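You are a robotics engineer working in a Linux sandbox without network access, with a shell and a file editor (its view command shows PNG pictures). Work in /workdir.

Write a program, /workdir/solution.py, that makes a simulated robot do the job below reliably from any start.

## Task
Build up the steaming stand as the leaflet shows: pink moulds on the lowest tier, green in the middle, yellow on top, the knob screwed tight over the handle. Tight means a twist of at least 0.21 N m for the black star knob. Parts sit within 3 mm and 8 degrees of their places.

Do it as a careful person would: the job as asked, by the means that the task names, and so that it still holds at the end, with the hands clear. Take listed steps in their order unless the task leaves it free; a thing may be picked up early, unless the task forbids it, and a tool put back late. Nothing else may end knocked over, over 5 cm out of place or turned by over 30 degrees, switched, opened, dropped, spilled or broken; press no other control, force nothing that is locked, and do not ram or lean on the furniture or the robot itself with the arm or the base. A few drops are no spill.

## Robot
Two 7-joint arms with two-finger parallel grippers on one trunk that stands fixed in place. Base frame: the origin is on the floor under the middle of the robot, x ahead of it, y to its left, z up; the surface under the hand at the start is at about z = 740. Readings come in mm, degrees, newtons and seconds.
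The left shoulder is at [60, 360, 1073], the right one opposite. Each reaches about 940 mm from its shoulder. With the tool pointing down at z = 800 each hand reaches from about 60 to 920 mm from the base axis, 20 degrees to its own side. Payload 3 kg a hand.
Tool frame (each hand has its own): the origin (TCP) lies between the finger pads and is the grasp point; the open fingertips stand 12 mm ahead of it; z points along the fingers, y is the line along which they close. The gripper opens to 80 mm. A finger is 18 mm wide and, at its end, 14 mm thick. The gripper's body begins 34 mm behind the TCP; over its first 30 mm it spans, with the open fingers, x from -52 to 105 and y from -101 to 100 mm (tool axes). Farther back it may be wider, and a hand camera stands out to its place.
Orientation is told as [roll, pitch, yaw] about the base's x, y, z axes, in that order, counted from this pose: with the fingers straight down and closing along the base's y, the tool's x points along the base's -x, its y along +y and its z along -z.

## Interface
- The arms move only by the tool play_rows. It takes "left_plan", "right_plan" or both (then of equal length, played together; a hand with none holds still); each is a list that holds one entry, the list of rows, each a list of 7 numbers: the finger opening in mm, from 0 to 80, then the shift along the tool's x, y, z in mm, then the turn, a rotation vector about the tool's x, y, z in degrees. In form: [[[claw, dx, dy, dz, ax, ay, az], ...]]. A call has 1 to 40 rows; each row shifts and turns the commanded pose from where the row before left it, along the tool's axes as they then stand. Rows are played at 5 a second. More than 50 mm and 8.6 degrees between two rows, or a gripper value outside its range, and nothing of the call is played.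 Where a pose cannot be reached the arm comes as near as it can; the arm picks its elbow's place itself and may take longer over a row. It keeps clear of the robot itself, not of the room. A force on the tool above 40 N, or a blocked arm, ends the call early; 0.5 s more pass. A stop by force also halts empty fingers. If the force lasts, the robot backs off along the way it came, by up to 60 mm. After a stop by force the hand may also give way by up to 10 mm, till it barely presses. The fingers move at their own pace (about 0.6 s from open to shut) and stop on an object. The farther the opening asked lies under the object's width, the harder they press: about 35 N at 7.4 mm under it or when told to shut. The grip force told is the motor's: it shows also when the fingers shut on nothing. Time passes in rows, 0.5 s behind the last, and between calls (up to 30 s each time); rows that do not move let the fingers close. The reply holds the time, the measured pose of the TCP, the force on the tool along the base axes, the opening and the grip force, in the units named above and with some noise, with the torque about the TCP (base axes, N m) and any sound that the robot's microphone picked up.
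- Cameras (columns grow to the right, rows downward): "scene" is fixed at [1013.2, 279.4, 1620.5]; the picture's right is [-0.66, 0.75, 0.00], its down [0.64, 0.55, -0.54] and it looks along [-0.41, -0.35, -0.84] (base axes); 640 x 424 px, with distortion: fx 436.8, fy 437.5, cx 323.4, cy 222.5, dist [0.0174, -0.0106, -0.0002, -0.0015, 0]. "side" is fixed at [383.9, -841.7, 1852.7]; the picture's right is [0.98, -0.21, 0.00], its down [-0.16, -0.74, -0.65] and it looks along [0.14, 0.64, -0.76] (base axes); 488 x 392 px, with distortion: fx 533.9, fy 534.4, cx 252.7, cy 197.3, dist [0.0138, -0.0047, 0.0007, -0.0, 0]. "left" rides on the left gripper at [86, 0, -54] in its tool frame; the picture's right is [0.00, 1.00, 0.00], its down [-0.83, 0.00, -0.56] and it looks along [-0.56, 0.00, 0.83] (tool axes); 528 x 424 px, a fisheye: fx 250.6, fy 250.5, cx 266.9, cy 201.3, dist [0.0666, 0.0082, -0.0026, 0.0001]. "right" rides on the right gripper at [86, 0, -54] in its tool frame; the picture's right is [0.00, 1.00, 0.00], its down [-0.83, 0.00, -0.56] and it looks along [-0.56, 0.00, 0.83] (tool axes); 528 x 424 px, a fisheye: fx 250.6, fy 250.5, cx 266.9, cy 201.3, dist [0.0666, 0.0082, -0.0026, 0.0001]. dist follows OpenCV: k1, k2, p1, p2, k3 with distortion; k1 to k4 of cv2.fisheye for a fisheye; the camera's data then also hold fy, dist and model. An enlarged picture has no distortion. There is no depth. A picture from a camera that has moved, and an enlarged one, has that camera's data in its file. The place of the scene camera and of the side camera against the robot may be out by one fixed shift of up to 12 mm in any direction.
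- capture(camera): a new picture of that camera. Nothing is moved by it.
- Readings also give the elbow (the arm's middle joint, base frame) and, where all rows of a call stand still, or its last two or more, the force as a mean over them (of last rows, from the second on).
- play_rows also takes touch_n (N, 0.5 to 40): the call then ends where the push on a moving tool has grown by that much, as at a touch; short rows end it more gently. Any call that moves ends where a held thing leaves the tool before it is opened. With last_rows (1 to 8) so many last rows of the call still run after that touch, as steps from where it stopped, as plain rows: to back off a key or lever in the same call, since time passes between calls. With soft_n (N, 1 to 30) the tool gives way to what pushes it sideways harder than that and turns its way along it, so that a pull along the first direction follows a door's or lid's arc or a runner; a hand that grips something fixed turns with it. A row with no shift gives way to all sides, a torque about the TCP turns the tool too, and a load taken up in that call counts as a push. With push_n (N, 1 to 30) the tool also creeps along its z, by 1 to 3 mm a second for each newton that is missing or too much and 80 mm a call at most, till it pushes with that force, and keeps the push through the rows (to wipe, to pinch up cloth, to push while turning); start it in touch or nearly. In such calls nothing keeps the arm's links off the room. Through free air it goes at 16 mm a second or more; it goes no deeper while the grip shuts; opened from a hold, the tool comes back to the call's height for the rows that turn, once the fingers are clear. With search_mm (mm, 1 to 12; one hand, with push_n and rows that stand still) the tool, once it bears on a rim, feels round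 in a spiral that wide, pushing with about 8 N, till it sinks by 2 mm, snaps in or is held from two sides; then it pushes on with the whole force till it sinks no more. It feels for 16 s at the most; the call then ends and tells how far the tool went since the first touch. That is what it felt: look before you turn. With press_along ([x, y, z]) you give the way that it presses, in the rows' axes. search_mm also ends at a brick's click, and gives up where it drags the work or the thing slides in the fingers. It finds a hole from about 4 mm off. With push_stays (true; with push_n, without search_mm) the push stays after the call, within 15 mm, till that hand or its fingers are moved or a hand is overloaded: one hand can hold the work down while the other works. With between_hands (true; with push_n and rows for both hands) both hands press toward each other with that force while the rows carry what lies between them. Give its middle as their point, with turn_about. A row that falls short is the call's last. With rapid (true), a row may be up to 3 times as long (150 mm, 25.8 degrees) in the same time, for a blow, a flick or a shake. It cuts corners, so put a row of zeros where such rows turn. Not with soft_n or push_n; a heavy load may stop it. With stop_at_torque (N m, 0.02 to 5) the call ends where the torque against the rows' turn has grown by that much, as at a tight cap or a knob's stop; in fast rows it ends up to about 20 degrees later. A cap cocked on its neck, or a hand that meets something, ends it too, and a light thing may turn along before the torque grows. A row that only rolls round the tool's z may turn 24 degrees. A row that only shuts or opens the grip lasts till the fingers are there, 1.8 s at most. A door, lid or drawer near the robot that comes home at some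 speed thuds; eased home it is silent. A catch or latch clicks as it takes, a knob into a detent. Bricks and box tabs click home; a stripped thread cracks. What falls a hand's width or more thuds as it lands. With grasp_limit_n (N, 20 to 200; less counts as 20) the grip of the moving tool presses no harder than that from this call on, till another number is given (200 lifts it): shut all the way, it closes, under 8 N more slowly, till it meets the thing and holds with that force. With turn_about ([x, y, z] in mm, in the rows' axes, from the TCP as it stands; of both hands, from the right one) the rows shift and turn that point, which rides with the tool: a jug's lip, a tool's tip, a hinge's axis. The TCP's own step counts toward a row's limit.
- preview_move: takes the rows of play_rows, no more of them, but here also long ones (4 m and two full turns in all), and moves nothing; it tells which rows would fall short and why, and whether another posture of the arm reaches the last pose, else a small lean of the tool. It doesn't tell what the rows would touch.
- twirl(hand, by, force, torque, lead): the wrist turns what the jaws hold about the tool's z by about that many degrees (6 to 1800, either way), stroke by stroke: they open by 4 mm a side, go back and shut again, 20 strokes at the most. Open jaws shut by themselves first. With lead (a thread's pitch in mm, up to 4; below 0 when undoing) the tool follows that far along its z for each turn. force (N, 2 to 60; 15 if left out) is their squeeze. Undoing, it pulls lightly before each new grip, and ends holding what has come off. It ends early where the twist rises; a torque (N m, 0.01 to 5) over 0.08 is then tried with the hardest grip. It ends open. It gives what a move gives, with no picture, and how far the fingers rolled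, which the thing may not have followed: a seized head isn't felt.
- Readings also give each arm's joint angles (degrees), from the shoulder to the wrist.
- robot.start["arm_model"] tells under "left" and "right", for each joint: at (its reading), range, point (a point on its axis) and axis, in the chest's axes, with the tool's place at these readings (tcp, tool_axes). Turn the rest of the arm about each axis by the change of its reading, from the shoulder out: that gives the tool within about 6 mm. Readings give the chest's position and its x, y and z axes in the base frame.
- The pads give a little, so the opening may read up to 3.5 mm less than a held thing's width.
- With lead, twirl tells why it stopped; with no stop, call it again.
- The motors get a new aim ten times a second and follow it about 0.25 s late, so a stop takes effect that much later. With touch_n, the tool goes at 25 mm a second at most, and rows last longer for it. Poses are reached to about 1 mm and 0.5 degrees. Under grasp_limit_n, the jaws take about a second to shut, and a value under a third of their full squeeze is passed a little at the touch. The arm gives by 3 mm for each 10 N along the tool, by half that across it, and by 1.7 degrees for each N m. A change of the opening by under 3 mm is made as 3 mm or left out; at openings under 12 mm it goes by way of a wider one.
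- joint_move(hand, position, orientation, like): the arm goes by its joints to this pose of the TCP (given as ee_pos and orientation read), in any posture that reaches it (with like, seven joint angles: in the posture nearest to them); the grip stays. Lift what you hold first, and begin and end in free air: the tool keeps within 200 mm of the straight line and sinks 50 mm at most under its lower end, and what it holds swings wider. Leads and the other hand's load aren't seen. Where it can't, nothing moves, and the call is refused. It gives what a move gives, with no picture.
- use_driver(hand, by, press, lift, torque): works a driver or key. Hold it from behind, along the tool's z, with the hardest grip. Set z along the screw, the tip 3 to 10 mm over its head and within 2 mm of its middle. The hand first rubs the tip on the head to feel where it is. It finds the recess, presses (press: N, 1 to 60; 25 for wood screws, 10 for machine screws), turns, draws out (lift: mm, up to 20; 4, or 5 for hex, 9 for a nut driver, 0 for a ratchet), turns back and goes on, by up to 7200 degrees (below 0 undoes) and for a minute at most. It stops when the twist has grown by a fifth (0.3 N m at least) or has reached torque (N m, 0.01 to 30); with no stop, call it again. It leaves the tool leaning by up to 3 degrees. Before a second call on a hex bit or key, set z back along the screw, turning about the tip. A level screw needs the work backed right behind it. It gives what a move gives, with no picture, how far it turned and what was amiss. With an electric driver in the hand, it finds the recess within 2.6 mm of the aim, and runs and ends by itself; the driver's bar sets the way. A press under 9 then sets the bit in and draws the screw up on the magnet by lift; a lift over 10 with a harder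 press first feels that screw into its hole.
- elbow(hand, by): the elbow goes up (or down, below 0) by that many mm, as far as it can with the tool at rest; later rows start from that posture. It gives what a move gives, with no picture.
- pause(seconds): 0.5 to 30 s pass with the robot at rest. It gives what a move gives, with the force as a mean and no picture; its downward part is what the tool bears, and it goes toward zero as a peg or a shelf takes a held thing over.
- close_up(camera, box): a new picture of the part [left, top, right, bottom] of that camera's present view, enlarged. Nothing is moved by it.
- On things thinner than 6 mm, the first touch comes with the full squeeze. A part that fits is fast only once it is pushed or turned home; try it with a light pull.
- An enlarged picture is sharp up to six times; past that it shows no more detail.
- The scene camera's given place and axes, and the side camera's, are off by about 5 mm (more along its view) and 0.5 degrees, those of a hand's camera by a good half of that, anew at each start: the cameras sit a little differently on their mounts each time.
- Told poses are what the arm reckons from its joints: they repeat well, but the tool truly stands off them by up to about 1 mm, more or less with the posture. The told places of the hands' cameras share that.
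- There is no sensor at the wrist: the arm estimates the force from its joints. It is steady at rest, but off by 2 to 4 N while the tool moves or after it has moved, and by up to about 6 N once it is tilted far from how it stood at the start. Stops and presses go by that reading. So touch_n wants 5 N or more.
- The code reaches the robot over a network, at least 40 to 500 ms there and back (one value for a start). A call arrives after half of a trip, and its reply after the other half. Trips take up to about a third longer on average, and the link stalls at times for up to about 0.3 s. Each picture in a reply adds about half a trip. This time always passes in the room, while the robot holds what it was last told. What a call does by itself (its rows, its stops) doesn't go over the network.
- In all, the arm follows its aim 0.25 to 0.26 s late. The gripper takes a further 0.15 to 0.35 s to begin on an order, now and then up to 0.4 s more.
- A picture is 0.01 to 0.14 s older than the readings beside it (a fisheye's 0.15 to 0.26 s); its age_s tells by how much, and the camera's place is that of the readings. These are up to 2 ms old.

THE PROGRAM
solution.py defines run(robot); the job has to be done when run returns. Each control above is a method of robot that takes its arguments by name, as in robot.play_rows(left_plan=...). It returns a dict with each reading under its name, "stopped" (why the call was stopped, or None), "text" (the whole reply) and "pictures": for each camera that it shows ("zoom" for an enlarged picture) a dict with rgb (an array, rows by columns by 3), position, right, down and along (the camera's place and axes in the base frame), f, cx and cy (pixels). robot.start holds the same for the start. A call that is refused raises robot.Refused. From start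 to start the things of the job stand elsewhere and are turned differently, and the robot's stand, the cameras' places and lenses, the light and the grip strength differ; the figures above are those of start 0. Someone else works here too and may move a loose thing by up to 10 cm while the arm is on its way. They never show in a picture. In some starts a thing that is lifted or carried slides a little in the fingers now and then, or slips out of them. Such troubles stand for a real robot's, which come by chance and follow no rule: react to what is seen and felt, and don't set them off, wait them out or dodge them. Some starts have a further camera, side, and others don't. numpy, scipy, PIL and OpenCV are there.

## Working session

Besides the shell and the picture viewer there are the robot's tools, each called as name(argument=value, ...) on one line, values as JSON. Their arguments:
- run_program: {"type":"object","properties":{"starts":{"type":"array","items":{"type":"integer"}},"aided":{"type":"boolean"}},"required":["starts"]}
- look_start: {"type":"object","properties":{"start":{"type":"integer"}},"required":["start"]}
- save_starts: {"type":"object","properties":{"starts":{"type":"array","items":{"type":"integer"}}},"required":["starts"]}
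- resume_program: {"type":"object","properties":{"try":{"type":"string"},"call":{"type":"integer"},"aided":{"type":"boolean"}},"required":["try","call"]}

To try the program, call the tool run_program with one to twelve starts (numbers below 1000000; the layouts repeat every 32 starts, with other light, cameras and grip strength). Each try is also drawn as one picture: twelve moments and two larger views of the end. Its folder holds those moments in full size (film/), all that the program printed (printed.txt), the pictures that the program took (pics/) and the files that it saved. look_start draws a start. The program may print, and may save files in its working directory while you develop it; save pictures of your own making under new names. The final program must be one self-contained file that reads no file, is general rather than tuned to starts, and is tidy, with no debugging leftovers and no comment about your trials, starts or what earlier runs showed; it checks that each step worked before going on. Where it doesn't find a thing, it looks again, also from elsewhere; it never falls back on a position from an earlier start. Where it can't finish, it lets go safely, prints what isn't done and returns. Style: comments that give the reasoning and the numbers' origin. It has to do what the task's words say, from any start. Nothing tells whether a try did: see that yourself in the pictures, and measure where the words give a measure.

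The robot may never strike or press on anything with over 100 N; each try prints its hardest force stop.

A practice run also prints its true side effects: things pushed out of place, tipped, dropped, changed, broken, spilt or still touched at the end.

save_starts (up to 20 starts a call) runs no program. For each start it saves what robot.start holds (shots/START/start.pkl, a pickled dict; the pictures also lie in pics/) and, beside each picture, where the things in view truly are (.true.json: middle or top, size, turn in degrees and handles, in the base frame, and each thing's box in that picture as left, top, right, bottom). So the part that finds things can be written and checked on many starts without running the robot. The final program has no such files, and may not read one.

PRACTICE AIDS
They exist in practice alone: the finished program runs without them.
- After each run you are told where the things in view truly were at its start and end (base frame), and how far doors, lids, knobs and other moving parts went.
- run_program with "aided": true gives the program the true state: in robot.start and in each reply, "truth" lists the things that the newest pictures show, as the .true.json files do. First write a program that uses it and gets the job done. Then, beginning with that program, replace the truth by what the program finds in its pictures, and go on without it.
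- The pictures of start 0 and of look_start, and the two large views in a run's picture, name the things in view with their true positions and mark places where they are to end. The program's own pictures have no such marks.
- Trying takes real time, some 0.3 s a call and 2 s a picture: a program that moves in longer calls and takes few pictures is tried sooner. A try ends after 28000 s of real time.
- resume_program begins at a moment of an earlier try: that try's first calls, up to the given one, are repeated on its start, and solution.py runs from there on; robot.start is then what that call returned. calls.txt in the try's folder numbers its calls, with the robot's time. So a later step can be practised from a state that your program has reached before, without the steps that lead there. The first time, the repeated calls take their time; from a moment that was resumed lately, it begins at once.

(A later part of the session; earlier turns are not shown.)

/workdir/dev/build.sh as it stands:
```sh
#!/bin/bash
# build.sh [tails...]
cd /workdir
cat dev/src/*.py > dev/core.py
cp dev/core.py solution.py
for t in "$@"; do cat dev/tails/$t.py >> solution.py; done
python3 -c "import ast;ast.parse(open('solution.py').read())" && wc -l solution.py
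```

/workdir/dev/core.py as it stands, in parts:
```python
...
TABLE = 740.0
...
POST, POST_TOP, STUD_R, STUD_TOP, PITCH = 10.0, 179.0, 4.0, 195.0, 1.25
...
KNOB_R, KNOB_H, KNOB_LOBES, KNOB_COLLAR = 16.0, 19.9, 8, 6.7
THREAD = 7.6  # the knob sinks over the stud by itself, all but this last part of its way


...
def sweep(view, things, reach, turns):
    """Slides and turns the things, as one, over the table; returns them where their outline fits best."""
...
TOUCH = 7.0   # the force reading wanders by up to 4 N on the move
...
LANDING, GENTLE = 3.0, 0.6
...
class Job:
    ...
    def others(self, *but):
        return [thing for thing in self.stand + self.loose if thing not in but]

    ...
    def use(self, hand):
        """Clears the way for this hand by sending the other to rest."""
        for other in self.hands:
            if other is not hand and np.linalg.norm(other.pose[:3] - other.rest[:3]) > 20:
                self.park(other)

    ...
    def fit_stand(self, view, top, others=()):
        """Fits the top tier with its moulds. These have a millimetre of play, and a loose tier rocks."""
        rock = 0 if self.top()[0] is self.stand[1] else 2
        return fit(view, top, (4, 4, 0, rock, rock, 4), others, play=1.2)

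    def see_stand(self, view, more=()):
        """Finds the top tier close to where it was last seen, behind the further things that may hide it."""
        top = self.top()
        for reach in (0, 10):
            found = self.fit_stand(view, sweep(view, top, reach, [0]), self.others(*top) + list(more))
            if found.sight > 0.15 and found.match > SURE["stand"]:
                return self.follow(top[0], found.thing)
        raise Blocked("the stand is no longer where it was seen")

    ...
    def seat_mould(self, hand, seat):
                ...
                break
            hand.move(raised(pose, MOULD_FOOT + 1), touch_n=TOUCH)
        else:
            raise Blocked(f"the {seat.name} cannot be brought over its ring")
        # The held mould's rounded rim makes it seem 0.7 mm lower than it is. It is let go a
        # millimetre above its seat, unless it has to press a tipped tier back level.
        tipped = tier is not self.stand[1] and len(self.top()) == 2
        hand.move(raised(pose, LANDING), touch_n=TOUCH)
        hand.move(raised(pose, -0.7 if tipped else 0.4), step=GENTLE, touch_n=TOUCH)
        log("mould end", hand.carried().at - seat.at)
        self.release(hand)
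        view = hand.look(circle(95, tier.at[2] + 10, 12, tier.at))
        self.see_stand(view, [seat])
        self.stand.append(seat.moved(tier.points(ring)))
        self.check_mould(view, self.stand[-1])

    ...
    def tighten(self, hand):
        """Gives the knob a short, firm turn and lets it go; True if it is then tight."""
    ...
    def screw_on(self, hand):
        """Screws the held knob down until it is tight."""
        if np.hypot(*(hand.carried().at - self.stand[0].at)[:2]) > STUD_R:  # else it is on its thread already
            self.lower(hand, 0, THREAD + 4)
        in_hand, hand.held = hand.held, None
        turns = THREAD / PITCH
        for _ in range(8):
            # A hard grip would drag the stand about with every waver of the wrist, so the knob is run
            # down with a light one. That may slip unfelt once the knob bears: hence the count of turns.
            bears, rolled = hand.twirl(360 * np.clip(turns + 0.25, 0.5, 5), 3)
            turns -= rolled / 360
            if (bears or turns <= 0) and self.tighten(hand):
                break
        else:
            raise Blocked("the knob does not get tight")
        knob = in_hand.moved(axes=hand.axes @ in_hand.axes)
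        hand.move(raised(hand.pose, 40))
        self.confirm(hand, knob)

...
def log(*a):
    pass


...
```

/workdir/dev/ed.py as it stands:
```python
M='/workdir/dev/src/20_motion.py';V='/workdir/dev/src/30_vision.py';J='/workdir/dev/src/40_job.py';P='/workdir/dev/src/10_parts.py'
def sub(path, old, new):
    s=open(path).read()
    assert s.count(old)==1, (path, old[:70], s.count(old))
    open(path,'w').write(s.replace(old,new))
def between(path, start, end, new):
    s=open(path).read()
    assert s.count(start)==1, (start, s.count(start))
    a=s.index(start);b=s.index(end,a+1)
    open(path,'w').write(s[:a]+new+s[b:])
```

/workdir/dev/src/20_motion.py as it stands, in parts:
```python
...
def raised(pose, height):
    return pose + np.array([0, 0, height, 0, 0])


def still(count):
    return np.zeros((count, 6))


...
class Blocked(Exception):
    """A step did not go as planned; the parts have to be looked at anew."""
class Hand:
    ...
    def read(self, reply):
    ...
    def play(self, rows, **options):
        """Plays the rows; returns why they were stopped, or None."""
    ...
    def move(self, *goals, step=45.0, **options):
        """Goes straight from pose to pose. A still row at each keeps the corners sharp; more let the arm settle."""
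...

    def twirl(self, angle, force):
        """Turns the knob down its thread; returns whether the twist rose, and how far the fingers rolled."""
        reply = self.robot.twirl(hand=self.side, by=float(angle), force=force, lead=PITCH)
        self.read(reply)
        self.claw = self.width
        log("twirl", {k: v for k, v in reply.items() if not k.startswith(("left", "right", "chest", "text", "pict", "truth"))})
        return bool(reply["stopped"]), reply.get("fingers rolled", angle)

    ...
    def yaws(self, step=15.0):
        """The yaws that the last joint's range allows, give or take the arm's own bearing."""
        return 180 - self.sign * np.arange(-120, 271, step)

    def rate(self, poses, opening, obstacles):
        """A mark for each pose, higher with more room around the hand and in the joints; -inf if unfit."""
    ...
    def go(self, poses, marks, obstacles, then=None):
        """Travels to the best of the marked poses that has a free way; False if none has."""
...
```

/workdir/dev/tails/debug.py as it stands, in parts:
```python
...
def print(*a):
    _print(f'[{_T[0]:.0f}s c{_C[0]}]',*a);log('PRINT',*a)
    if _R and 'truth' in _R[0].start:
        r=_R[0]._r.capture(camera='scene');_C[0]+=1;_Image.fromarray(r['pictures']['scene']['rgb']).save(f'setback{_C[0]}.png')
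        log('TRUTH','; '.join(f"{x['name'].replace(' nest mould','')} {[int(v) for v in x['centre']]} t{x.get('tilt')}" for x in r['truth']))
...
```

```bash
cd /workdir; python3 - <<'EOF'
import re,glob
for f in sorted(glob.glob('runs/0[234]*/log.txt')):
    L=open(f).read().split('\n');prev=None;tot=0;out=[]
    if len(L)>20000: continue
    for l in L:
        m=re.match(r'  play c\d+ \w+ \d+ (.*)-> \[([^\]]*)\]',l)
        if not m: continue
        p=[float(x) for x in m.group(2).split()]
        if 'stop_at_torque' in m.group(1) and prev:
            tot+=prev[3]-p[3];out.append(round(prev[3]-p[3]))
            if 'stopped' in l: out.append(f'STOP@{tot:.0f}')
        prev=p
    if out: print(f,out[:24])
EOF
grep -A32 "CALL twirl.*too hard" runs/043_start12/log.txt | cut -c1-190
```

```text
runs/020_start1/log.txt [274, 267, 225, 267, 225, 224, 224, 225, 225, 30, 'STOP@2185', 1, 'STOP@2185', 16, 'STOP@2202', 2, 'STOP@2204', 4, 'STOP@2208', 2, 'STOP@2210', 16, 'STOP@2225', 2]
runs/021_start1/log.txt [10, 'STOP@10', 18, 'STOP@28']
runs/024_start1/log.txt [282, 267, 225, 267, 225, 224, 224, 224, 225, 19, 'STOP@2182']
runs/025_start5/log.txt [14, 254, 225, 223, 224, 223, 224, 224, 224, 225, 122, 'STOP@2183']
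runs/030_start5/log.txt [16, 255, 225, 223, 223, 224, 224, 225, 224, 225, 111, 'STOP@2175']
runs/032_start9/log.txt [128, 267, 229, 227, 226, 226, 226, 226, 227, 190, 'STOP@2172']
runs/040_start5/log.txt [21, 256, 223, 222, 222, 223, 224, 224, 224, 223, 120, 'STOP@2182']
runs/040_start8/log.txt [260, 228, 226, 225, 225, 226, 225, 224, 225, 112, 'STOP@2175']
runs/040_start9/log.txt [141, 220, 226, 226, 226, 225, 225, 226, 225, 224, 10, 'STOP@2174']
runs/041_start8/log.txt [260, 228, 225, 38, 'STOP@751', 136, 'STOP@888', 232, 225, 225, 225, 202, 'STOP@1996', 122, 'STOP@2118']
runs/043_start11/log.txt [2, 'STOP@2']
runs/043_start12/log.txt [32, 'STOP@32']
runs/043_start13/log.txt [1, 'STOP@1']
runs/043_start6/log.txt [13, 'STOP@13']
   CALL twirl {'hand': 'left', 'by': 418.80000000000007, 'force': 3, 'lead': 1.25} | it turns too hard, or the strokes slip, at about 0.32 N m | fingers rolled: 325.0 strokes: 6 stopped: it 
twirl {'stopped': 'it turns too hard, or the strokes slip, at about 0.32 N m', 'clock': 893.5, 'fingers rolled': 325.0, 'strokes': 6}
   WATCH c327 base [675. -36.] -102.0 tier:z883 t0 y-1 | tier:z837 t0 y-1 | handle:z913 t0 y-1
PEEK twirl []
  play c328 left 5  -> [675.4  -34.8  939.52  88.7    0.1 ] w 45.3 F [-1.5  1.8  2.3] J [ 20  42  17  78 -13  62 -52] 
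  play c329 left 1  -> [675.2  -34.8  939.42  88.7    0.1 ] w 31.2 F [-0.8  1.7  2.7] J [ 20  42  17  78 -13  62 -52] 
  play c330 left 1  -> [675.2  -34.8  939.42  88.7    0.1 ] w 31.2 F [-0.8  1.7  2.8] J [ 20  42  17  78 -13  62 -52] 
   CALL play_rows {'stop_at_torque': 0.3, 'push_n': 15, 'push_stays': True} | stopped in row 11 (left hand): the torque grew by the amount asked; the commanded pose is now the measured one |
  play c331 left 16 {'stop_at_torque': 0.3, 'push_n': 15, 'push_stays': True} -> [675.5  -37.7  939.12  56.6   -0.2 ] w 29.2 F [-5.5 -0.8 -0.3] J [ 17  43  22  78 -17  62 -82] stopped in row
  play c332 left 4 {'push_n': 15, 'push_stays': True} -> [675.5  -37.7  939.12  56.7   -0.2 ] w 29.2 F [-9.1  1.9 15.9] J [ 17  43  22  78 -17  62 -82] 
  play c333 left 1 {'push_n': 15, 'push_stays': True} -> [675.5  -37.7  939.12  55.3   -0.1 ] w 29.2 F [-8.2  0.8 16.4] J [ 16  43  23  78 -17  62 -83] 
  play c334 left 1 {'push_n': 15, 'push_stays': True} -> [675.4  -37.6  939.12  53.5   -0.1 ] w 29.2 F [-5.8 -1.6 14.9] J [ 16  43  23  78 -17  62 -85] 
  play c335 left 1 {'push_n': 15, 'push_stays': True} -> [675.7  -37.6  939.12  51.5    0.  ] w 29.2 F [-6.8  1.2 15.8] J [ 16  43  23  78 -18  62 -87] 
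  play c336 left 1 {'push_n': 15, 'push_stays': True} -> [676.7  -37.4  939.12  49.6   -0.1 ] w 29.2 F [-2.2  0.3 13.4] J [ 16  43  24  78 -18  63 -89] 
  play c337 left 1 {'push_n': 15, 'push_stays': True} -> [676.6  -37.4  939.12  47.8    0.1 ] w 29.2 F [-4.2  0.7 15.9] J [ 16  43  24  78 -18  62 -90] 
  play c338 left 1 {'push_n': 15, 'push_stays': True} -> [676.6  -37.3  939.02  46.     0.  ] w 29.2 F [-6.8  2.  16. ] J [ 15  43  24  78 -18  63 -92] 
  play c339 left 1 {'push_n': 15, 'push_stays': True} -> [676.9  -37.2  939.02  43.8    0.2 ] w 29.2 F [-5.   1.1 13.5] J [ 15  43  24  78 -19  63 -94] 
  play c340 left 1 {'push_n': 15, 'push_stays': True} -> [676.8  -37.1  939.02  41.9    0.2 ] w 29.2 F [-3.6  1.  14.9] J [ 15  44  25  78 -19  63 -96] 
  play c341 left 6 {'push_n': 1} -> [676.   -37.1  939.02  41.1    0.1 ] w 29.2 F [ 2.2 -2.2  2.2] J [ 15  43  25  78 -19  63 -96] 
  play c342 left 1  -> [675.9  -36.9  937.92  40.6    0.1 ] w 46.2 F [-2.9  0.5  1.8] J [ 15  43  25  78 -19  63 -97] 
  play c343 left 1  -> [675.9  -37.   938.12  40.6    0.1 ] w 46.2 F [-2.9  0.5  1.8] J [ 15  43  25  78 -19  63 -97] 
  play c344 left 1  -> [675.5  -38.   937.82  56.9   -0.1 ] w 46.2 F [-5.4  0.7  1.6] J [ 17  43  22  78 -17  63 -82] 
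  play c345 left 1  -> [675.7  -37.1  938.32  54.9   -0.2 ] w 46.2 F [-0.9  0.3 -0.2] J [ 16  43  23  78 -17  62 -84] 
  play c346 left 1  -> [675.7  -37.4  938.52  52.7   -0.2 ] w 46.2 F [-0.5 -0.7  2.5] J [ 16  43  23  78 -17  62 -86] 
  play c347 left 1  -> [675.7  -37.4  938.62  50.8   -0.2 ] w 46.2 F [-1.2  0.5  1.7] J [ 16  43  23  78 -18  62 -88] 
  play c348 left 1  -> [675.8  -37.2  938.42  48.8   -0.2 ] w 46.2 F [-2.1  0.7  0.1] J [ 16  43  24  78 -18  63 -89] 
  play c349 left 1  -> [675.7  -37.3  938.42  46.8   -0.2 ] w 46.2 F [-3.9  1.8  1.8] J [ 15  43  24  78 -18  63 -91] 
  play c350 left 1  -> [675.7  -37.5  938.52  44.9   -0.2 ] w 46.2 F [-3.2  0.4  1.3] J [ 15  43  24  78 -18  63 -93] 
  play c351 left 1  -> [675.4  -37.7  938.72  42.7   -0.2 ] w 46.2 F [0.7 0.9 2.1] J [ 15  43  25  78 -19  63 -95] 
  play c352 left 1  -> [675.5  -37.6  938.62  40.7   -0.2 ] w 46.2 F [-1.   2.1  0. ] J [ 15  44  25  78 -19  63 -97] 
twist 0.3 -0.21
   WATCH c353 base [678. -35.] -106.0 tier:z883 t0 y-1 | tier:z837 t0 y-1 | handle:z913 t0 y-1
PEEK tighten []
```

```bash
cd /workdir/dev; cat > tails/t8.py <<'EOF'

def run(robot):
    import json
    out=open('exp.json','w');rng=np.random.default_rng(int(abs(robot.start['left_ee_pos'][0])*10))
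    J=Job(robot);J.span=(-300,300,900)
    def shift(h,d,n,**o):
        rows=np.tile(np.r_[h.axes.T@d/n,0,0,0],(n,1));h.play(np.vstack([rows,still(3)]),**o)
    for h in J.hands:
        J.use(h);done=0
        for _ in range(12):
            if done>=4: break
            p=np.array([rng.uniform(600,720),rng.uniform(-120,120),1000,0,rng.choice([25,35,45])]);p[3]=rng.choice(h.yaws(15))
            ob=np.array([[600,0,2000,TABLE,TABLE+200.]])
            m=h.rate(p[None],64,ob)
            if not m[0]>16 or not h.go(p[None],m,ob): continue
            done+=1
            for v in 'ABCDABCD':
                g=p+np.r_[rng.uniform(-2,2,2),0,0,0]
                h.move(raised(p,35));h.move(raised(g,10),touch_n=7);E=[h.pose-raised(g,10)]
                g=g+np.r_[rng.normal(0,0.3,2),0,0,0]
                if v=='A':
                    h.move(raised(g,3),touch_n=7);E.append(h.pose-raised(g,3))
                    h.move(raised(g,-0.7),step=0.6,touch_n=7)
                elif v=='B':
                    shift(h,raised(g,3)[:3]-h.pose[:3],2,touch_n=7);E.append(h.pose-raised(g,3))
                    shift(h,np.array([0,0,g[2]-0.7-h.pose[2]]),6,touch_n=7)
                elif v=='C':
                    shift(h,raised(g,3)[:3]-h.pose[:3],2,touch_n=7);E.append(h.pose-raised(g,3))
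                    shift(h,raised(g,-0.7)[:3]-h.pose[:3],6,touch_n=7)
                else:
                    for z in (6,4,2.5,1.3,0.3):
                        shift(h,raised(g,z)[:3]-h.pose[:3],2,touch_n=7);E.append(h.pose-raised(g,z))
                    shift(h,raised(g,-0.7)[:3]-h.pose[:3],2,touch_n=7)
                E.append(h.pose-raised(g,-0.7))
                out.write(json.dumps([v,h.side,list(p),np.round(E,2).tolist()])+'\n');out.flush()
EOF
./build.sh t8
```

```text
1573 solution.py
```

run_program(starts=[6,11], aided=true)

```text
start 6: the program ran to its end; ended at 681 s after 330 calls; force stops 0; side effects: none; picture: runs/044_start6/film.png
truly, at the start (base frame, mm): steaming stand base middle [634.0, -121.0, 837.0], turned -91.0 degrees; pink nest mould middle [579.0, 0.0, 753.0], turned -98.0 degrees; pink nest mould middle [418.0, -291.0, 753.0], turned 138.0 degrees; pink nest mould middle [688.0, 21.0, 753.0], turned 126.0 degrees; pink nest mould middle [405.0, -400.0, 753.0], turned -127.0 degrees; steaming tier middle [837.0, 44.0, 763.0], turned -91.0 degrees; green nest mould middle [426.0, 0.0, 753.0], turned 25.0 degrees; green nest mould middle [516.0, -345.0, 753.0], turned -140.0 degrees; green nest mould middle [438.0, -181.0, 753.0], turned -88.0 degrees; green nest mould middle [828.0, -110.0, 753.0], turned 91.0 degrees; steaming tier middle [815.0, -243.0, 763.0], turned -100.0 degrees; yellow nest mould middle [533.0, 98.0, 753.0], turned 40.0 degrees; yellow nest mould middle [614.0, -245.0, 753.0], turned 2.0 degrees; yellow nest mould middle [806.0, -387.0, 753.0], turned -65.0 degrees; yellow nest mould middle [430.0, -101.0, 753.0], turned -99.0 degrees; wooden lifting handle middle [510.0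, -42.0, 747.0], turned -98.0 degrees
truly, at the end (base frame, mm): steaming stand base middle [634.0, -121.0, 837.0], turned -91.0 degrees; pink nest mould middle [579.0, 0.0, 753.0], turned -98.0 degrees; pink nest mould middle [418.0, -291.0, 753.0], turned 138.0 degrees; pink nest mould middle [688.0, 21.0, 753.0], turned 126.0 degrees; pink nest mould middle [405.0, -400.0, 753.0], turned -127.0 degrees; steaming tier middle [837.0, 44.0, 763.0], turned -91.0 degrees; green nest mould middle [426.0, 0.0, 753.0], turned 25.0 degrees; green nest mould middle [516.0, -345.0, 753.0], turned -140.0 degrees; green nest mould middle [438.0, -181.0, 753.0], turned -88.0 degrees; green nest mould middle [828.0, -110.0, 753.0], turned 91.0 degrees; steaming tier middle [815.0, -243.0, 763.0], turned -100.0 degrees; yellow nest mould middle [533.0, 98.0, 753.0], turned 40.0 degrees; yellow nest mould middle [614.0, -245.0, 753.0], turned 2.0 degrees; yellow nest mould middle [806.0, -387.0, 753.0], turned -65.0 degrees; yellow nest mould middle [430.0, -101.0, 753.0], turned -99.0 degrees; wooden lifting handle middle [510.0, -42.0, 747.0], turned -98.0 degrees

start 11: the program ran to its end; ended at 641 s after 330 calls; force stops 0; side effects: none; picture: runs/044_start11/film.png
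truly, at the start (base frame, mm): steaming stand base middle [680.0, 78.0, 837.0], turned -88.0 degrees; pink nest mould middle [539.0, 222.0, 753.0], turned -84.0 degrees; pink nest mould middle [565.0, -48.0, 753.0], turned -8.0 degrees; pink nest mould middle [392.0, 195.0, 753.0], turned -67.0 degrees; pink nest mould middle [351.0, -81.0, 753.0], turned -76.0 degrees; steaming tier middle [851.0, 200.0, 763.0], turned -90.0 degrees; green nest mould middle [730.0, 301.0, 753.0], turned -153.0 degrees; green nest mould middle [540.0, -175.0, 753.0], turned -55.0 degrees; green nest mould middle [697.0, -90.0, 753.0], turned 23.0 degrees; green nest mould middle [731.0, 215.0, 753.0], turned 111.0 degrees; steaming tier middle [851.0, -60.0, 763.0], turned -90.0 degrees; yellow nest mould middle [550.0, 319.0, 753.0], turned -112.0 degrees; yellow nest mould middle [522.0, 43.0, 753.0], turned -108.0 degrees; yellow nest mould middle [643.0, -211.0, 753.0], turned -87.0 degrees; yellow nest mould middle [639.0, 254.0, 753.0], turned 127.0 degrees; wooden lifting handle middle [515.0, 143.0, 747.0], turned 22.0 degrees
truly, at the end (base frame, mm): steaming stand base middle [680.0, 78.0, 837.0], turned -88.0 degrees; pink nest mould middle [539.0, 222.0, 753.0], turned -84.0 degrees; pink nest mould middle [565.0, -48.0, 753.0], turned -8.0 degrees; pink nest mould middle [392.0, 195.0, 753.0], turned -67.0 degrees; pink nest mould middle [351.0, -81.0, 753.0], turned -76.0 degrees; steaming tier middle [851.0, 200.0, 763.0], turned -90.0 degrees; green nest mould middle [730.0, 301.0, 753.0], turned -153.0 degrees; green nest mould middle [540.0, -175.0, 753.0], turned -55.0 degrees; green nest mould middle [697.0, -90.0, 753.0], turned 23.0 degrees; green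 nest mould middle [731.0, 215.0, 753.0], turned 111.0 degrees; steaming tier middle [851.0, -60.0, 763.0], turned -90.0 degrees; yellow nest mould middle [550.0, 319.0, 753.0], turned -112.0 degrees; yellow nest mould middle [522.0, 43.0, 753.0], turned -108.0 degrees; yellow nest mould middle [643.0, -211.0, 753.0], turned -87.0 degrees; yellow nest mould middle [639.0, 254.0, 753.0], turned 127.0 degrees; wooden lifting handle middle [515.0, 143.0, 747.0], turned 22.0 degrees
```

```bash
cd /workdir; dev/build.sh debug; python3 - <<'EOF'
import json,numpy as np,glob
np.set_printoptions(precision=2,suppress=True,linewidth=170)
R=[json.loads(l) for f in glob.glob('runs/044*/exp.json') for l in open(f)]
for v in 'ABCD':
    E=np.array([r[3] for r in R if r[0]==v]);lat=np.hypot(E[...,0],E[...,1])
    print(v,len(E),'lat rms',np.sqrt((lat**2).mean(0)),'max',lat.max(0),'z mean',E[...,2].mean(0),'sd',E[...,2].std(0),'corr',np.corrcoef(E[:,-2,:2].ravel(),E[:,-1,:2].ravel())[0,1].round(2),'tilt',E[...,4].std(0))
for r in R[:8]: print(r[0],[e[:3] for e in r[3]])
EOF
```

```text
1667 solution.py
A 32 lat rms [0.46 0.46 0.54] max [0.95 0.86 1.12] z mean [ 0.1  -0.05  0.07] sd [0.33 0.36 0.36] corr -0.35 tilt [0.11 0.19 0.12]
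B 32 lat rms [0.52 0.54 0.57] max [0.86 1.05 1.14] z mean [ 0.09 -0.01  0.04] sd [0.35 0.3  0.44] corr 0.71 tilt [0.11 0.11 0.11]
C 32 lat rms [0.54 0.53 0.49] max [1.19 0.96 1.07] z mean [ 0.13 -0.05 -0.03] sd [0.31 0.36 0.45] corr -0.2 tilt [0.15 0.17 0.17]
D 32 lat rms [0.49 0.55 0.57 0.66 0.63 0.58 0.59] max [1.04 0.88 1.12 1.23 1.13 1.12 1.01] z mean [ 0.08  0.01 -0.05  0.1  -0.04 -0.04 -0.01] sd [0.27 0.38 0.35 0.35 0.39 0.45 0.37] corr -0.48 tilt [0.13 0.13 0.13 0.13 0.13 0.13 0.13]
A [[0.28, -0.21, -0.1], [0.23, 0.22, -0.1], [0.13, 0.22, 0.4]]
B [[0.17, 0.18, 0.0], [-0.01, -0.09, -0.1], [0.09, 0.11, -0.1]]
C [[0.08, 0.25, -0.3], [-0.15, -0.29, 0.3], [0.05, 0.11, -0.2]]
D [[-0.56, 0.13, 0.2], [0.58, -0.27, -0.4], [0.48, -0.37, -0.3], [-0.32, 0.73, 0.0], [-0.62, -0.27, 0.2], [0.38, 0.63, 0.3], [0.18, -0.47, -0.3]]
A [[0.2, -0.02, 0.2], [0.13, -0.12, 0.3], [0.33, -0.32, -0.4]]
B [[0.33, -0.32, 0.2], [0.11, -0.09, -0.1], [0.21, -0.19, 0.4]]
C [[-0.32, 0.79, -0.1], [0.44, -0.32, 0.2], [0.24, -0.22, 0.6]]
D [[0.34, -0.57, -0.1], [-0.03, 0.38, 0.8], [-0.03, -0.42, -0.9], [-0.03, -0.42, 0.6], [0.27, 0.88, -0.4], [-0.13, -0.32, 0.7], [0.07, 0.68, -0.4]]
```

```bash
cd /workdir; python3 - <<'EOF'
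import json,numpy as np,glob
np.set_printoptions(precision=2,suppress=True,linewidth=170)
R=[json.loads(l) for f in glob.glob('runs/044*/exp.json') for l in open(f)]
for v in 'ACD':
    E=np.array([r[3] for r in R if r[0]==v])[...,:3]
    C=np.cumsum(E,1)
    print(v,'cum lat rms',np.sqrt((C[...,:2]**2).sum(2).mean(0)),'z',C[...,2].mean(0),C[...,2].std(0))
    n=E.shape[1]
    print('  pair rms',[np.round([np.sqrt(((C[:,j,:2]-C[:,i,:2])**2).sum(1).mean()) for j in range(i+1,n)],2) for i in range(n-1)])
    for g in (1,.7,.5,.3,0):
        est=np.zeros((len(E),3));out=[]
        for k in range(n):
            e=C[:,k]-est;out.append(np.sqrt((e[:,:2]**2).sum(1).mean()));est=est+g*e
        print('   g',g,np.array(out))
EOF
```

```text
A cum lat rms [0.46 0.53 0.65] z [0.1  0.05 0.12] [0.33 0.36 0.35]
  pair rms [array([0.46, 0.59]), array([0.54])]
   g 1 [0.46 0.46 0.54]
   g 0.7 [0.46 0.43 0.51]
   g 0.5 [0.46 0.44 0.51]
   g 0.3 [0.46 0.46 0.54]
   g 0 [0.46 0.53 0.65]
C cum lat rms [0.54 0.6  0.69] z [0.13 0.09 0.06] [0.31 0.33 0.45]
  pair rms [array([0.53, 0.65]), array([0.49])]
   g 1 [0.54 0.53 0.49]
   g 0.7 [0.54 0.49 0.48]
   g 0.5 [0.54 0.5  0.49]
   g 0.3 [0.54 0.52 0.54]
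   g 0 [0.54 0.6  0.69]
D cum lat rms [0.49 0.57 0.68 0.66 0.61 0.63 0.62] z [0.08 0.09 0.04 0.14 0.1  0.06 0.05] [0.27 0.28 0.35 0.32 0.37 0.32 0.38]
  pair rms [array([0.55, 0.65, 0.61, 0.56, 0.63, 0.63]), array([0.57, 0.69, 0.58, 0.53, 0.6 ]), array([0.66, 0.58, 0.6 , 0.57]), array([0.63, 0.67, 0.7 ]), array([0.58, 0.6 ]), array([0.59])]
   g 1 [0.49 0.55 0.57 0.66 0.63 0.58 0.59]
   g 0.7 [0.49 0.51 0.54 0.6  0.53 0.53 0.52]
   g 0.5 [0.49 0.5  0.54 0.56 0.48 0.49 0.49]
   g 0.3 [0.49 0.52 0.56 0.55 0.45 0.47 0.47]
   g 0 [0.49 0.57 0.68 0.66 0.61 0.63 0.62]
```

```bash
cd /workdir; for r in 035_start5 025_start27; do grep -B9 -A3 "slipped out" runs/$r/log.txt | grep -v "^fit" | head -14 | cut -c1-420; echo; done; grep -h "slid\b\|slide\|slip" runs/0[234]*/log.txt | grep -v "^slid\|slide_on\|strokes slip" | cut -c1-250 | head; grep -h NEWPLACE runs/0[34]*/log.txt | cut -c1-140 | head -50
```

```text
  play c201 right 42  -> [ 930.   -247.7   821.68  350.19   45.  ] w 64.2 F [ 1.4 -2.   1.8] J [   6   71   -1   55  -47   14 -122] 
   WATCH c202 base [699.  31.] -79.0 tier:z837 t0 y0 | tier:z883 t0 y0
  play c203 right 5  -> [ 928.2  -249.7   806.58  350.11   45.  ] w 64.2 F [ 1.7 -0.1  0.4] J [   6   73   -2   54  -47   13 -121] 
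  play c204 right 5 {'touch_n': 7.0} -> [ 928.9  -249.2   765.98  350.11   45.  ] w 64.2 F [ 2.1 -0.4  3.5] J [   6   81   -2   46  -46   14 -122] 
  play c205 right 1  -> [ 929.   -248.9   766.28  349.76   44.9 ] w 52.5 F [ 0.7 -1.1  3.5] J [   7   81   -2   46  -46   14 -122] 
  play c206 right 1  -> [ 929.   -248.9   766.28  349.76   44.9 ] w 52.5 F [ 0.6 -1.3  3.5] J [   7   81   -2   46  -46   14 -122] 
   SOUND ['heard: thud']
  play c207 right 23  -> [ 925.2  -245.6   990.88  349.81   45.  ] w 32.5 F [ 1.2 -0.1  2. ] J [   3   51    6   67  -44   23 -130] ?
PRINT Setback: the yellow mould slipped out of the fingers.
TRUTH steaming stand base [699, 31, 837] t0; pink [730, 78, 775] t0; pink [667, -15, 775] t0; pink [651, 63, 775] t0; pink [745, 0, 775] t0; steaming tier [698, 32, 837] t0; green [745, 1, 821] t0; green [730, 79, 821] t0; green [651, 64, 821] t0; green [666, -15, 821] t0; steaming tier [699, 32, 883] t0; yellow [452, 212, 753] t0; yellow [682, -120, 753] t0; yellow [951, -235, 755] t3; yellow [696, 165, 753] t0; woo
== free_hands c208 t=408
  play c209 right 1  -> [ 925.4  -246.1   990.38  349.81   45.  ] w 48.8 F [ 1.4 -1.1  1.1] J [   3   51    6   67  -43   23 -130] 

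== pick c174 t=338 right ('tier', array([ 907.15, -225.62,  740.  ]))
  play c175 right 40  -> [ 904.3  -225.3   833.73  338.17   50.2 ] w 39.9 F [-0.6 -2.3  2. ] J [  1  65  14  62 -87  31 -85] 
  play c177 right 2  -> [ 905.5  -223.8   818.83  338.62   49.7 ] w 39.9 F [ 0.2 -1.6  2.4] J [  2  68  14  60 -86  30 -86] 
  play c178 right 2 {'touch_n': 7.0} -> [ 904.5  -224.8   778.63  338.61   50.2 ] w 39.9 F [-0.7  0.   1.5] J [  3  73  12  56 -88  29 -83] 
  play c179 right 1  -> [ 904.5  -224.9   778.53  338.53   50.1 ] w 21.2 F [-1.1  0.2  1.6] J [  3  73  12  56 -88  29 -83] 
  play c180 right 1  -> [ 904.5  -224.9   778.53  338.53   50.1 ] w 21.2 F [-1.   0.3  1.6] J [  3  73  12  56 -88  29 -83] 
== slide_on c180 t=355 right
  play c181 right 16  -> [ 903.9  -225.2   912.23  338.63   50.2 ] w 0.0 F [ 0.3 -0.5  1.4] J [ -1  56  18  68 -82  32 -91] ?
PRINT Setback: the tier slipped out of the fingers.
TRUTH steaming stand base [734, -42, 837] t0; pink [770, 1, 775] t0; pink [778, -78, 775] t0; pink [697, -86, 775] t0; pink [690, -6, 775] t0; steaming tier [734, -42, 837] t0; green [770, 1, 821] t0; green [698, -85, 821] t0; green [777, -79, 821] t0; green [689, -6, 821] t0; steaming tier [908, -225, 763] t0; yellow [543, 119, 753] t0; yellow [603, -183, 753] t0; yellow [715, -309, 753] t0; yellow [668, 126, 753] t
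== free_hands c182 t=357
  play c183 right 1  -> [ 903.9  -225.    911.83  338.53   50.1 ] w 16.0 F [-0.2 -0.8  2.2] J [ -1  56  17  68 -82  32 -91] 

PRINT Setback: the tier slipped out of the fingers.
PRINT Setback: the yellow mould slipped out of the fingers.
   NEWPLACE c43 t=105 steaming tier [360.  59. 763.] tilt 0 nearest old 549.39
   NEWPLACE c162 t=370 green nest mould [441.  59. 753.] tilt 0 nearest old 261.55
   NEWPLACE c243 t=535 yellow nest mould [ 603. -100.  753.] tilt 0 nearest old 83.0
   NEWPLACE c286 t=625 yellow nest mould [444.  55. 753.] tilt 0 nearest old 117.89
   NEWPLACE c368 t=793 yellow nest mould [480.  81. 753.] tilt 0 nearest old 44.41
   NEWPLACE c187 t=352 green nest mould [455. -64. 753.] tilt 0 nearest old 189.03
   NEWPLACE c238 t=442 green nest mould [458. -59. 753.] tilt 0 nearest old 5.83
   NEWPLACE c340 t=640 yellow nest mould [463. -71. 753.] tilt 0 nearest old 224.41
   NEWPLACE c112 t=273 green nest mould [ 727. -254.  753.] tilt 0 nearest old 88.23
   NEWPLACE c158 t=398 steaming tier [362. -41. 763.] tilt 0 nearest old 540.51
   NEWPLACE c169 t=424 green nest mould [540. 201. 753.] tilt 0 nearest old 120.1
   NEWPLACE c219 t=537 green nest mould [540. 195. 753.] tilt 180 nearest old 6.0
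   NEWPLACE c253 t=611 green nest mould [ 483. -201.  753.] tilt 0 nearest old 43.08
   NEWPLACE c376 t=902 green nest mould [478.  93. 753.] tilt 0 nearest old 20.52
   NEWPLACE c413 t=989 green nest mould [482. 101. 753.] tilt 0 nearest old 8.94
   NEWPLACE c450 t=1076 steaming tier [420.  62. 763.] tilt 0 nearest old 118.21
   NEWPLACE c543 t=1301 yellow nest mould [481.  40. 753.] tilt 0 nearest old 139.98
   NEWPLACE c591 t=1410 yellow nest mould [484.  33. 753.] tilt 0 nearest old 7.62
   NEWPLACE c44 t=95 steaming tier [539. 239. 763.] tilt 0 nearest old 388.7
   NEWPLACE c177 t=343 green nest mould [441.   1. 753.] tilt 0 nearest old 345.35
   NEWPLACE c327 t=614 yellow nest mould [461.  22. 753.] tilt 0 nearest old 101.98
   NEWPLACE c430 t=805 yellow nest mould [465.  16. 753.] tilt 0 nearest old 7.21
   NEWPLACE c199 t=395 green nest mould [536. 129. 767.] tilt 90 nearest old 117.26
   NEWPLACE c228 t=447 green nest mould [530. 141. 767.] tilt 90 nearest old 13.42
   NEWPLACE c244 t=470 green nest mould [518. 150. 767.] tilt 90 nearest old 15.0
   NEWPLACE c213 t=421 yellow nest mould [ 951. -235.  753.] tilt 0 nearest old 25.0
   NEWPLACE c299 t=589 wooden lifting handle [ 539. -180.  747.] tilt 0 nearest old 240.3
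   NEWPLACE c331 t=647 wooden lifting handle [460. 120. 747.] tilt 0 nearest old 81.47
   NEWPLACE c196 t=468 steaming tier [421.  60. 763.] tilt 0 nearest old 481.66
   NEWPLACE c320 t=767 yellow nest mould [641. 264. 753.] tilt 0 nearest old 80.92
   NEWPLACE c44 t=95 steaming tier [539. 239. 763.] tilt 0 nearest old 388.7
   NEWPLACE c193 t=372 green nest mould [440.  -3. 753.] tilt 0 nearest old 348.73
   NEWPLACE c210 t=402 green nest mould [ 440. -122.  753.] tilt 0 nearest old 119.0
   NEWPLACE c232 t=444 green nest mould [461.  -1. 753.] tilt 0 nearest old 21.1
   NEWPLACE c104 t=208 steaming tier [ 837. -208.  763.] tilt 0 nearest old 53.85
   NEWPLACE c96 t=180 pink nest mould [ 724. -251.  753.] tilt 0 nearest old 77.41
   NEWPLACE c457 t=874 yellow nest mould [460. -39. 753.] tilt 0 nearest old 236.32
   NEWPLACE c41 t=103 steaming tier [ 370. -252.  763.] tilt 0 nearest old 543.77
   NEWPLACE c410 t=972 steaming stand base [724. -28. 837.] tilt 0 nearest old 5.1
   NEWPLACE c44 t=95 steaming tier [539. 240. 763.] tilt 0 nearest old 389.06
   NEWPLACE c220 t=431 green nest mould [443.   3. 753.] tilt 0 nearest old 342.53
   NEWPLACE c319 t=601 green nest mould [432.  27. 753.] tilt 0 nearest old 26.4
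   NEWPLACE c595 t=1084 yellow nest mould [461.   0. 753.] tilt 0 nearest old 123.63
   NEWPLACE c223 t=422 green nest mould [ 540. -137.  753.] tilt 0 nearest old 38.0
   NEWPLACE c48 t=120 wooden lifting handle [360. 220. 747.] tilt 0 nearest old 267.16
```

```bash
cd /workdir; for r in 040_start1 040_start9 040_start8 043_start6 043_start11 043_start12 043_start13 032_start8; do echo "== $r"; grep -B3 -A12 "PRINT Setback: the stand is no" runs/$r/log.txt | grep -E "^fit.* tier [2-5]|PRINT" | head -9 | cut -c1-150; done
```

```text
== 040_start1
fit 153 right tier 4 m 0.52 s 0.64 at [ 666.18 -142.43  814.01] yaw -3.42 lean 2.14 d [-0.1  -4.19  0.01]
fit 154 right tier 4 m 0.51 s 0.63 at [ 664.66 -143.3   814.  ] yaw -3.81 lean 1.01 d [ 4.63 -3.81  0.  ]
PRINT Setback: the stand is no longer where it was seen.
fit 155 right tier 4 m 0.28 s 0.47 at [948.99 -28.74 814.  ] yaw 0.14 lean 1.38 d [1.59 1.42 0.  ]
fit 156 right tier 4 m 0.29 s 0.47 at [948.79 -28.94 814.  ] yaw -0.04 lean 1.24 d [ 1.9  -3.77  0.  ]
fit 157 right tier 4 m 0.48 s 0.81 at [ 662.82 -138.52  814.  ] yaw 1.65 lean 0.97 d [-0.07  0.65  0.  ]
fit 158 right tier 4 m 0.47 s 0.8 at [ 665.95 -140.41  814.  ] yaw -1.65 lean 0.26 d [ 0.31 -1.74  0.  ]
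fit 159 right tier 4 m 0.57 s 0.78 at [ 663.78 -137.85  814.  ] yaw 0.23 lean 2.0 d [0.95 0.66 0.  ]
== 040_start9
fit 149 right tier 4 m 0.62 s 0.62 at [711.95 -15.5  814.  ] yaw -170.25 lean 0.32 d [-0.12  0.11  0.  ]
fit 150 right tier 4 m 0.56 s 0.63 at [715.72 -11.14 814.  ] yaw -172.34 lean 1.28 d [1.15 0.72 0.  ]
PRINT Setback: the stand is no longer where it was seen.
fit 151 right tier 4 m 0.28 s 0.64 at [721.53 322.97 814.01] yaw -176.74 lean 2.18 d [-0.25  3.12  0.01]
fit 152 right tier 4 m 0.63 s 0.8 at [712.27 -16.1  814.  ] yaw -170.66 lean 0.93 d [-0.02 -0.2   0.  ]
fit 153 right tier 4 m 0.26 s 0.64 at [726.94 319.55 814.  ] yaw -178.12 lean 1.96 d [0.15 1.2  0.  ]
fit 154 right tier 4 m 0.65 s 0.79 at [711.76 -15.75 814.  ] yaw -170.44 lean 0.19 d [-0.5   0.35 -0.  ]
fit 176 right tier 4 m 0.59 s 0.54 at [711.62 -15.87 814.  ] yaw -169.02 lean 1.67 d [-0.1  -0.12  0.  ]
fit 177 right tier 4 m 0.59 s 0.54 at [711.62 -15.87 814.  ] yaw -169.02 lean 1.67 d [-0.1  -0.12  0.  ]
== 040_start8
fit 233 left tier 5 m 0.46 s 0.55 at [716.55 -21.32 860.  ] yaw -0.97 lean 1.66 d [-5.37  0.67  0.  ]
fit 234 left tier 5 m 0.48 s 0.56 at [728.43 -22.68 860.  ] yaw -1.52 lean 1.76 d [ 1.5  -0.68  0.  ]
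PRINT Setback: the stand is no longer where it was seen.
fit 235 right tier 5 m 0.28 s 0.76 at [727.76 -78.45 860.  ] yaw 26.86 lean 1.39 d [1.07 1.1  0.  ]
fit 236 right tier 5 m 0.67 s 0.12 at [731.16 319.69 860.01] yaw 0.44 lean 2.22 d [-1.03  2.99  0.01]
fit 237 right tier 5 m 0.63 s 0.75 at [727.53 -26.92 860.01] yaw -6.85 lean 3.46 d [2.59 2.12 0.01]
fit 238 right tier 5 m 0.62 s 0.74 at [727.36 -26.92 860.01] yaw -6.97 lean 3.13 d [-1.33 -0.87  0.01]
fit 239 right tier 5 m 0.55 s 0.74 at [727.42 -27.84 860.  ] yaw -7.08 lean 1.99 d [-0.1  -0.92 -0.01]
== 043_start6
fit 243 right tier 5 m 0.54 s 0.47 at [ 633.13 -118.66  860.  ] yaw -10.17 lean 0.55 d [-1.23  2.98  0.  ]
fit 244 right tier 5 m 0.45 s 0.5 at [ 638.78 -126.65  860.  ] yaw -5.97 lean 0.86 d [-4.34 -1.26  0.  ]
PRINT Setback: the stand is no longer where it was seen.
fit 245 right tier 5 m 0.41 s 0.27 at [920.81 -23.07 860.  ] yaw -46.95 lean 1.35 d [-0.01 -1.23  0.  ]
fit 246 right tier 5 m 0.2 s 0.04 at [ 994.22 -105.55  860.  ] yaw -33.98 lean 0.18 d [-0.35 -0.21  0.  ]
fit 247 right tier 5 m 0.67 s 0.75 at [ 636.66 -121.77  860.  ] yaw -12.48 lean 0.99 d [0.09 1.07 0.  ]
fit 248 right tier 5 m 0.16 s 0.23 at [284.59 -67.72 860.  ] yaw -12.22 lean 0.44 d [0.27 3.88 0.  ]
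fit 249 right tier 5 m 0.74 s 0.75 at [ 635.5 -121.1  860. ] yaw -13.22 lean 0.59 d [-1.17  0.67 -0.  ]
== 043_start11
fit 285 right tier 5 m 0.21 s 0.59 at [676.76  81.68 860.  ] yaw -86.73 lean 0.25 d [-3.63  3.32  0.  ]
fit 286 right tier 5 m 0.33 s 0.52 at [692.35  87.58 860.  ] yaw -90.37 lean 1.87 d [4.47 0.48 0.  ]
PRINT Setback: the stand is no longer where it was seen.
fit 287 left tier 5 m 0.24 s 0.1 at [984.38 -55.16 860.  ] yaw -116.3 lean 0.45 d [ 1.14 -0.51  0.  ]
fit 288 left tier 5 m 0.39 s 0.2 at [952.63  34.29 860.01] yaw -122.59 lean 2.72 d [-0.6  -0.56  0.01]
fit 289 left tier 5 m 0.65 s 0.74 at [681.35  76.6  860.01] yaw -110.32 lean 2.3 d [-1.14 -0.25  0.01]
fit 290 left tier 5 m 0.13 s 0.13 at [ 593.88 -158.14  860.  ] yaw -111.19 lean 0.63 d [-2.11  2.76  0.  ]
fit 291 left tier 5 m 0.85 s 0.74 at [680.96  76.33 860.  ] yaw -111.16 lean 0.96 d [-0.39 -0.27 -0.01]
== 043_start12
fit 232 left tier 5 m 0.55 s 0.59 at [670.83 -40.07 860.  ] yaw 82.69 lean 0.79 d [-3.02 -4.78  0.  ]
fit 233 left tier 5 m 0.5 s 0.57 at [671.61 -39.42 860.  ] yaw 81.29 lean 1.08 d [-0.99 -1.63  0.  ]
PRINT Setback: the stand is no longer where it was seen.
fit 234 right tier 5 m 0.43 s 0.13 at [951.62 136.85 860.  ] yaw 89.39 lean 0.48 d [ 1.35 -0.19  0.  ]
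fit 235 right tier 5 m 0.37 s 0.31 at [914.01  39.36 860.01] yaw 57.58 lean 2.05 d [-3.51 -2.69  0.01]
fit 236 right tier 5 m 0.78 s 0.74 at [678.47 -35.12 860.  ] yaw 72.73 lean 1.47 d [ 1.2  -1.41  0.  ]
fit 237 right tier 5 m 0.78 s 0.74 at [678.5  -35.11 860.  ] yaw 72.7 lean 1.48 d [-0.02  1.85  0.  ]
fit 238 right tier 5 m 0.84 s 0.76 at [678.24 -35.52 860.  ] yaw 72.9 lean 0.6 d [-0.26 -0.42 -0.  ]
== 043_start13
fit 233 right tier 5 m 0.45 s 0.57 at [678.07 -30.32 860.  ] yaw -14.74 lean 0.79 d [-1.94 -0.21  0.  ]
fit 234 right tier 5 m 0.41 s 0.58 at [685.63 -38.68 860.  ] yaw -11.01 lean 1.25 d [-0.63 -4.82  0.  ]
PRINT Setback: the stand is no longer where it was seen.
fit 235 right tier 5 m 0.45 s 0.15 at [955.52 131.13 860.  ] yaw -8.5 lean 0.82 d [-1.56  1.11  0.  ]
fit 236 right tier 5 m 0.75 s 0.74 at [681.76 -28.83 860.  ] yaw -21.01 lean 1.95 d [ 0.18 -1.36  0.  ]
fit 237 right tier 5 m 0.28 s 0.3 at [923.62  32.61 860.  ] yaw -36.7 lean 0.47 d [ 1.54 -0.42  0.  ]
fit 238 right tier 5 m 0.71 s 0.75 at [681.09 -29.43 860.  ] yaw -21.18 lean 1.72 d [-1.49  0.79  0.  ]
fit 239 right tier 5 m 0.87 s 0.75 at [681.3  -29.19 860.  ] yaw -20.99 lean 1.7 d [-0.46 -0.36 -0.  ]
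== 032_start8
fit 573 right tier 4 m 0.62 s 0.65 at [722.59 -24.74 860.01] yaw -1.84 lean 2.99 d [-1.57 -2.27  0.01]
PRINT Setback: the stand is no longer where it was seen.
fit 574 right tier 4 m 0.51 s 0.77 at [723.51 -20.95 860.  ] yaw -3.12 lean 1.45 d [1.61 1.51 0.  ]
fit 575 right tier 4 m 0.51 s 0.77 at [722.55 -20.77 860.  ] yaw -4.34 lean 0.38 d [ 4.4  -2.06  0.  ]
fit 576 right tier 4 m 0.5 s 0.77 at [722.97 -20.77 860.  ] yaw -3.65 lean 1.1 d [ 1.07 -7.06  0.  ]
fit 577 right tier 4 m 0.27 s 0.67 at [943.23 -40.04 860.  ] yaw 45.79 lean 0.54 d [-0.17  0.67  0.  ]
fit 578 right tier 4 m 0.61 s 0.78 at [722.09 -20.85 860.02] yaw -3.57 lean 4.27 d [-1.43  0.1   0.02]
```

```bash
cd /workdir/dev; python3 - <<'EOF'
from ed import *
sub(J,'''        hand.move(raised(pose, -0.7 if tipped else 0.4), step=GENTLE, touch_n=TOUCH)
''','''        # The joints lag by 0.4 mm at random, so making up for all of the last lag would overshoot.
        lag = hand.pose - raised(pose, LANDING)
        hand.move(raised(pose, -0.7 if tipped else 0.4) + 0.4 * lag, step=GENTLE, touch_n=TOUCH)
''')
sub(J,'''        for reach in (0, 10):
            found = self.fit_stand(view, sweep(view, top, reach, [0]), self.others(*top) + list(more))
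''','''        for reach, turns in ((0, [0]), (12, range(-24, 25, 4))):
            found = self.fit_stand(view, sweep(view, top, reach, turns), self.others(*top) + list(more))
''')
between(J,'        turns = THREAD / PITCH','        else:\n            raise Blocked("the knob does not get tight")','''        left = 360 * TURNS
        for _ in range(10):
            # A hard grip would drag the stand about with every waver of the wrist, so the knob is run
            # down with a light one. That may slip unfelt once the knob bears: hence the count of turns.
            bears, rolled = hand.twirl(np.clip(left + 70, 90, 1000))
            left -= rolled
            if left < (45 if bears else -60) and self.tighten(hand):
                break
''')
sub(M,'def twirl(self, angle, force):','def twirl(self, angle):')
sub(M,'force=force, lead=PITCH','force=3, torque=0.05, lead=PITCH')
sub(P,'''THREAD = 7.6  # the knob sinks over the stud by itself, all but this last part of its way
''','''TURNS = 6  # the knob sinks over the stud by itself, all but this last part of its way
THREAD = TURNS * PITCH
''')
EOF
./build.sh debug
```

```text
1670 solution.py
```

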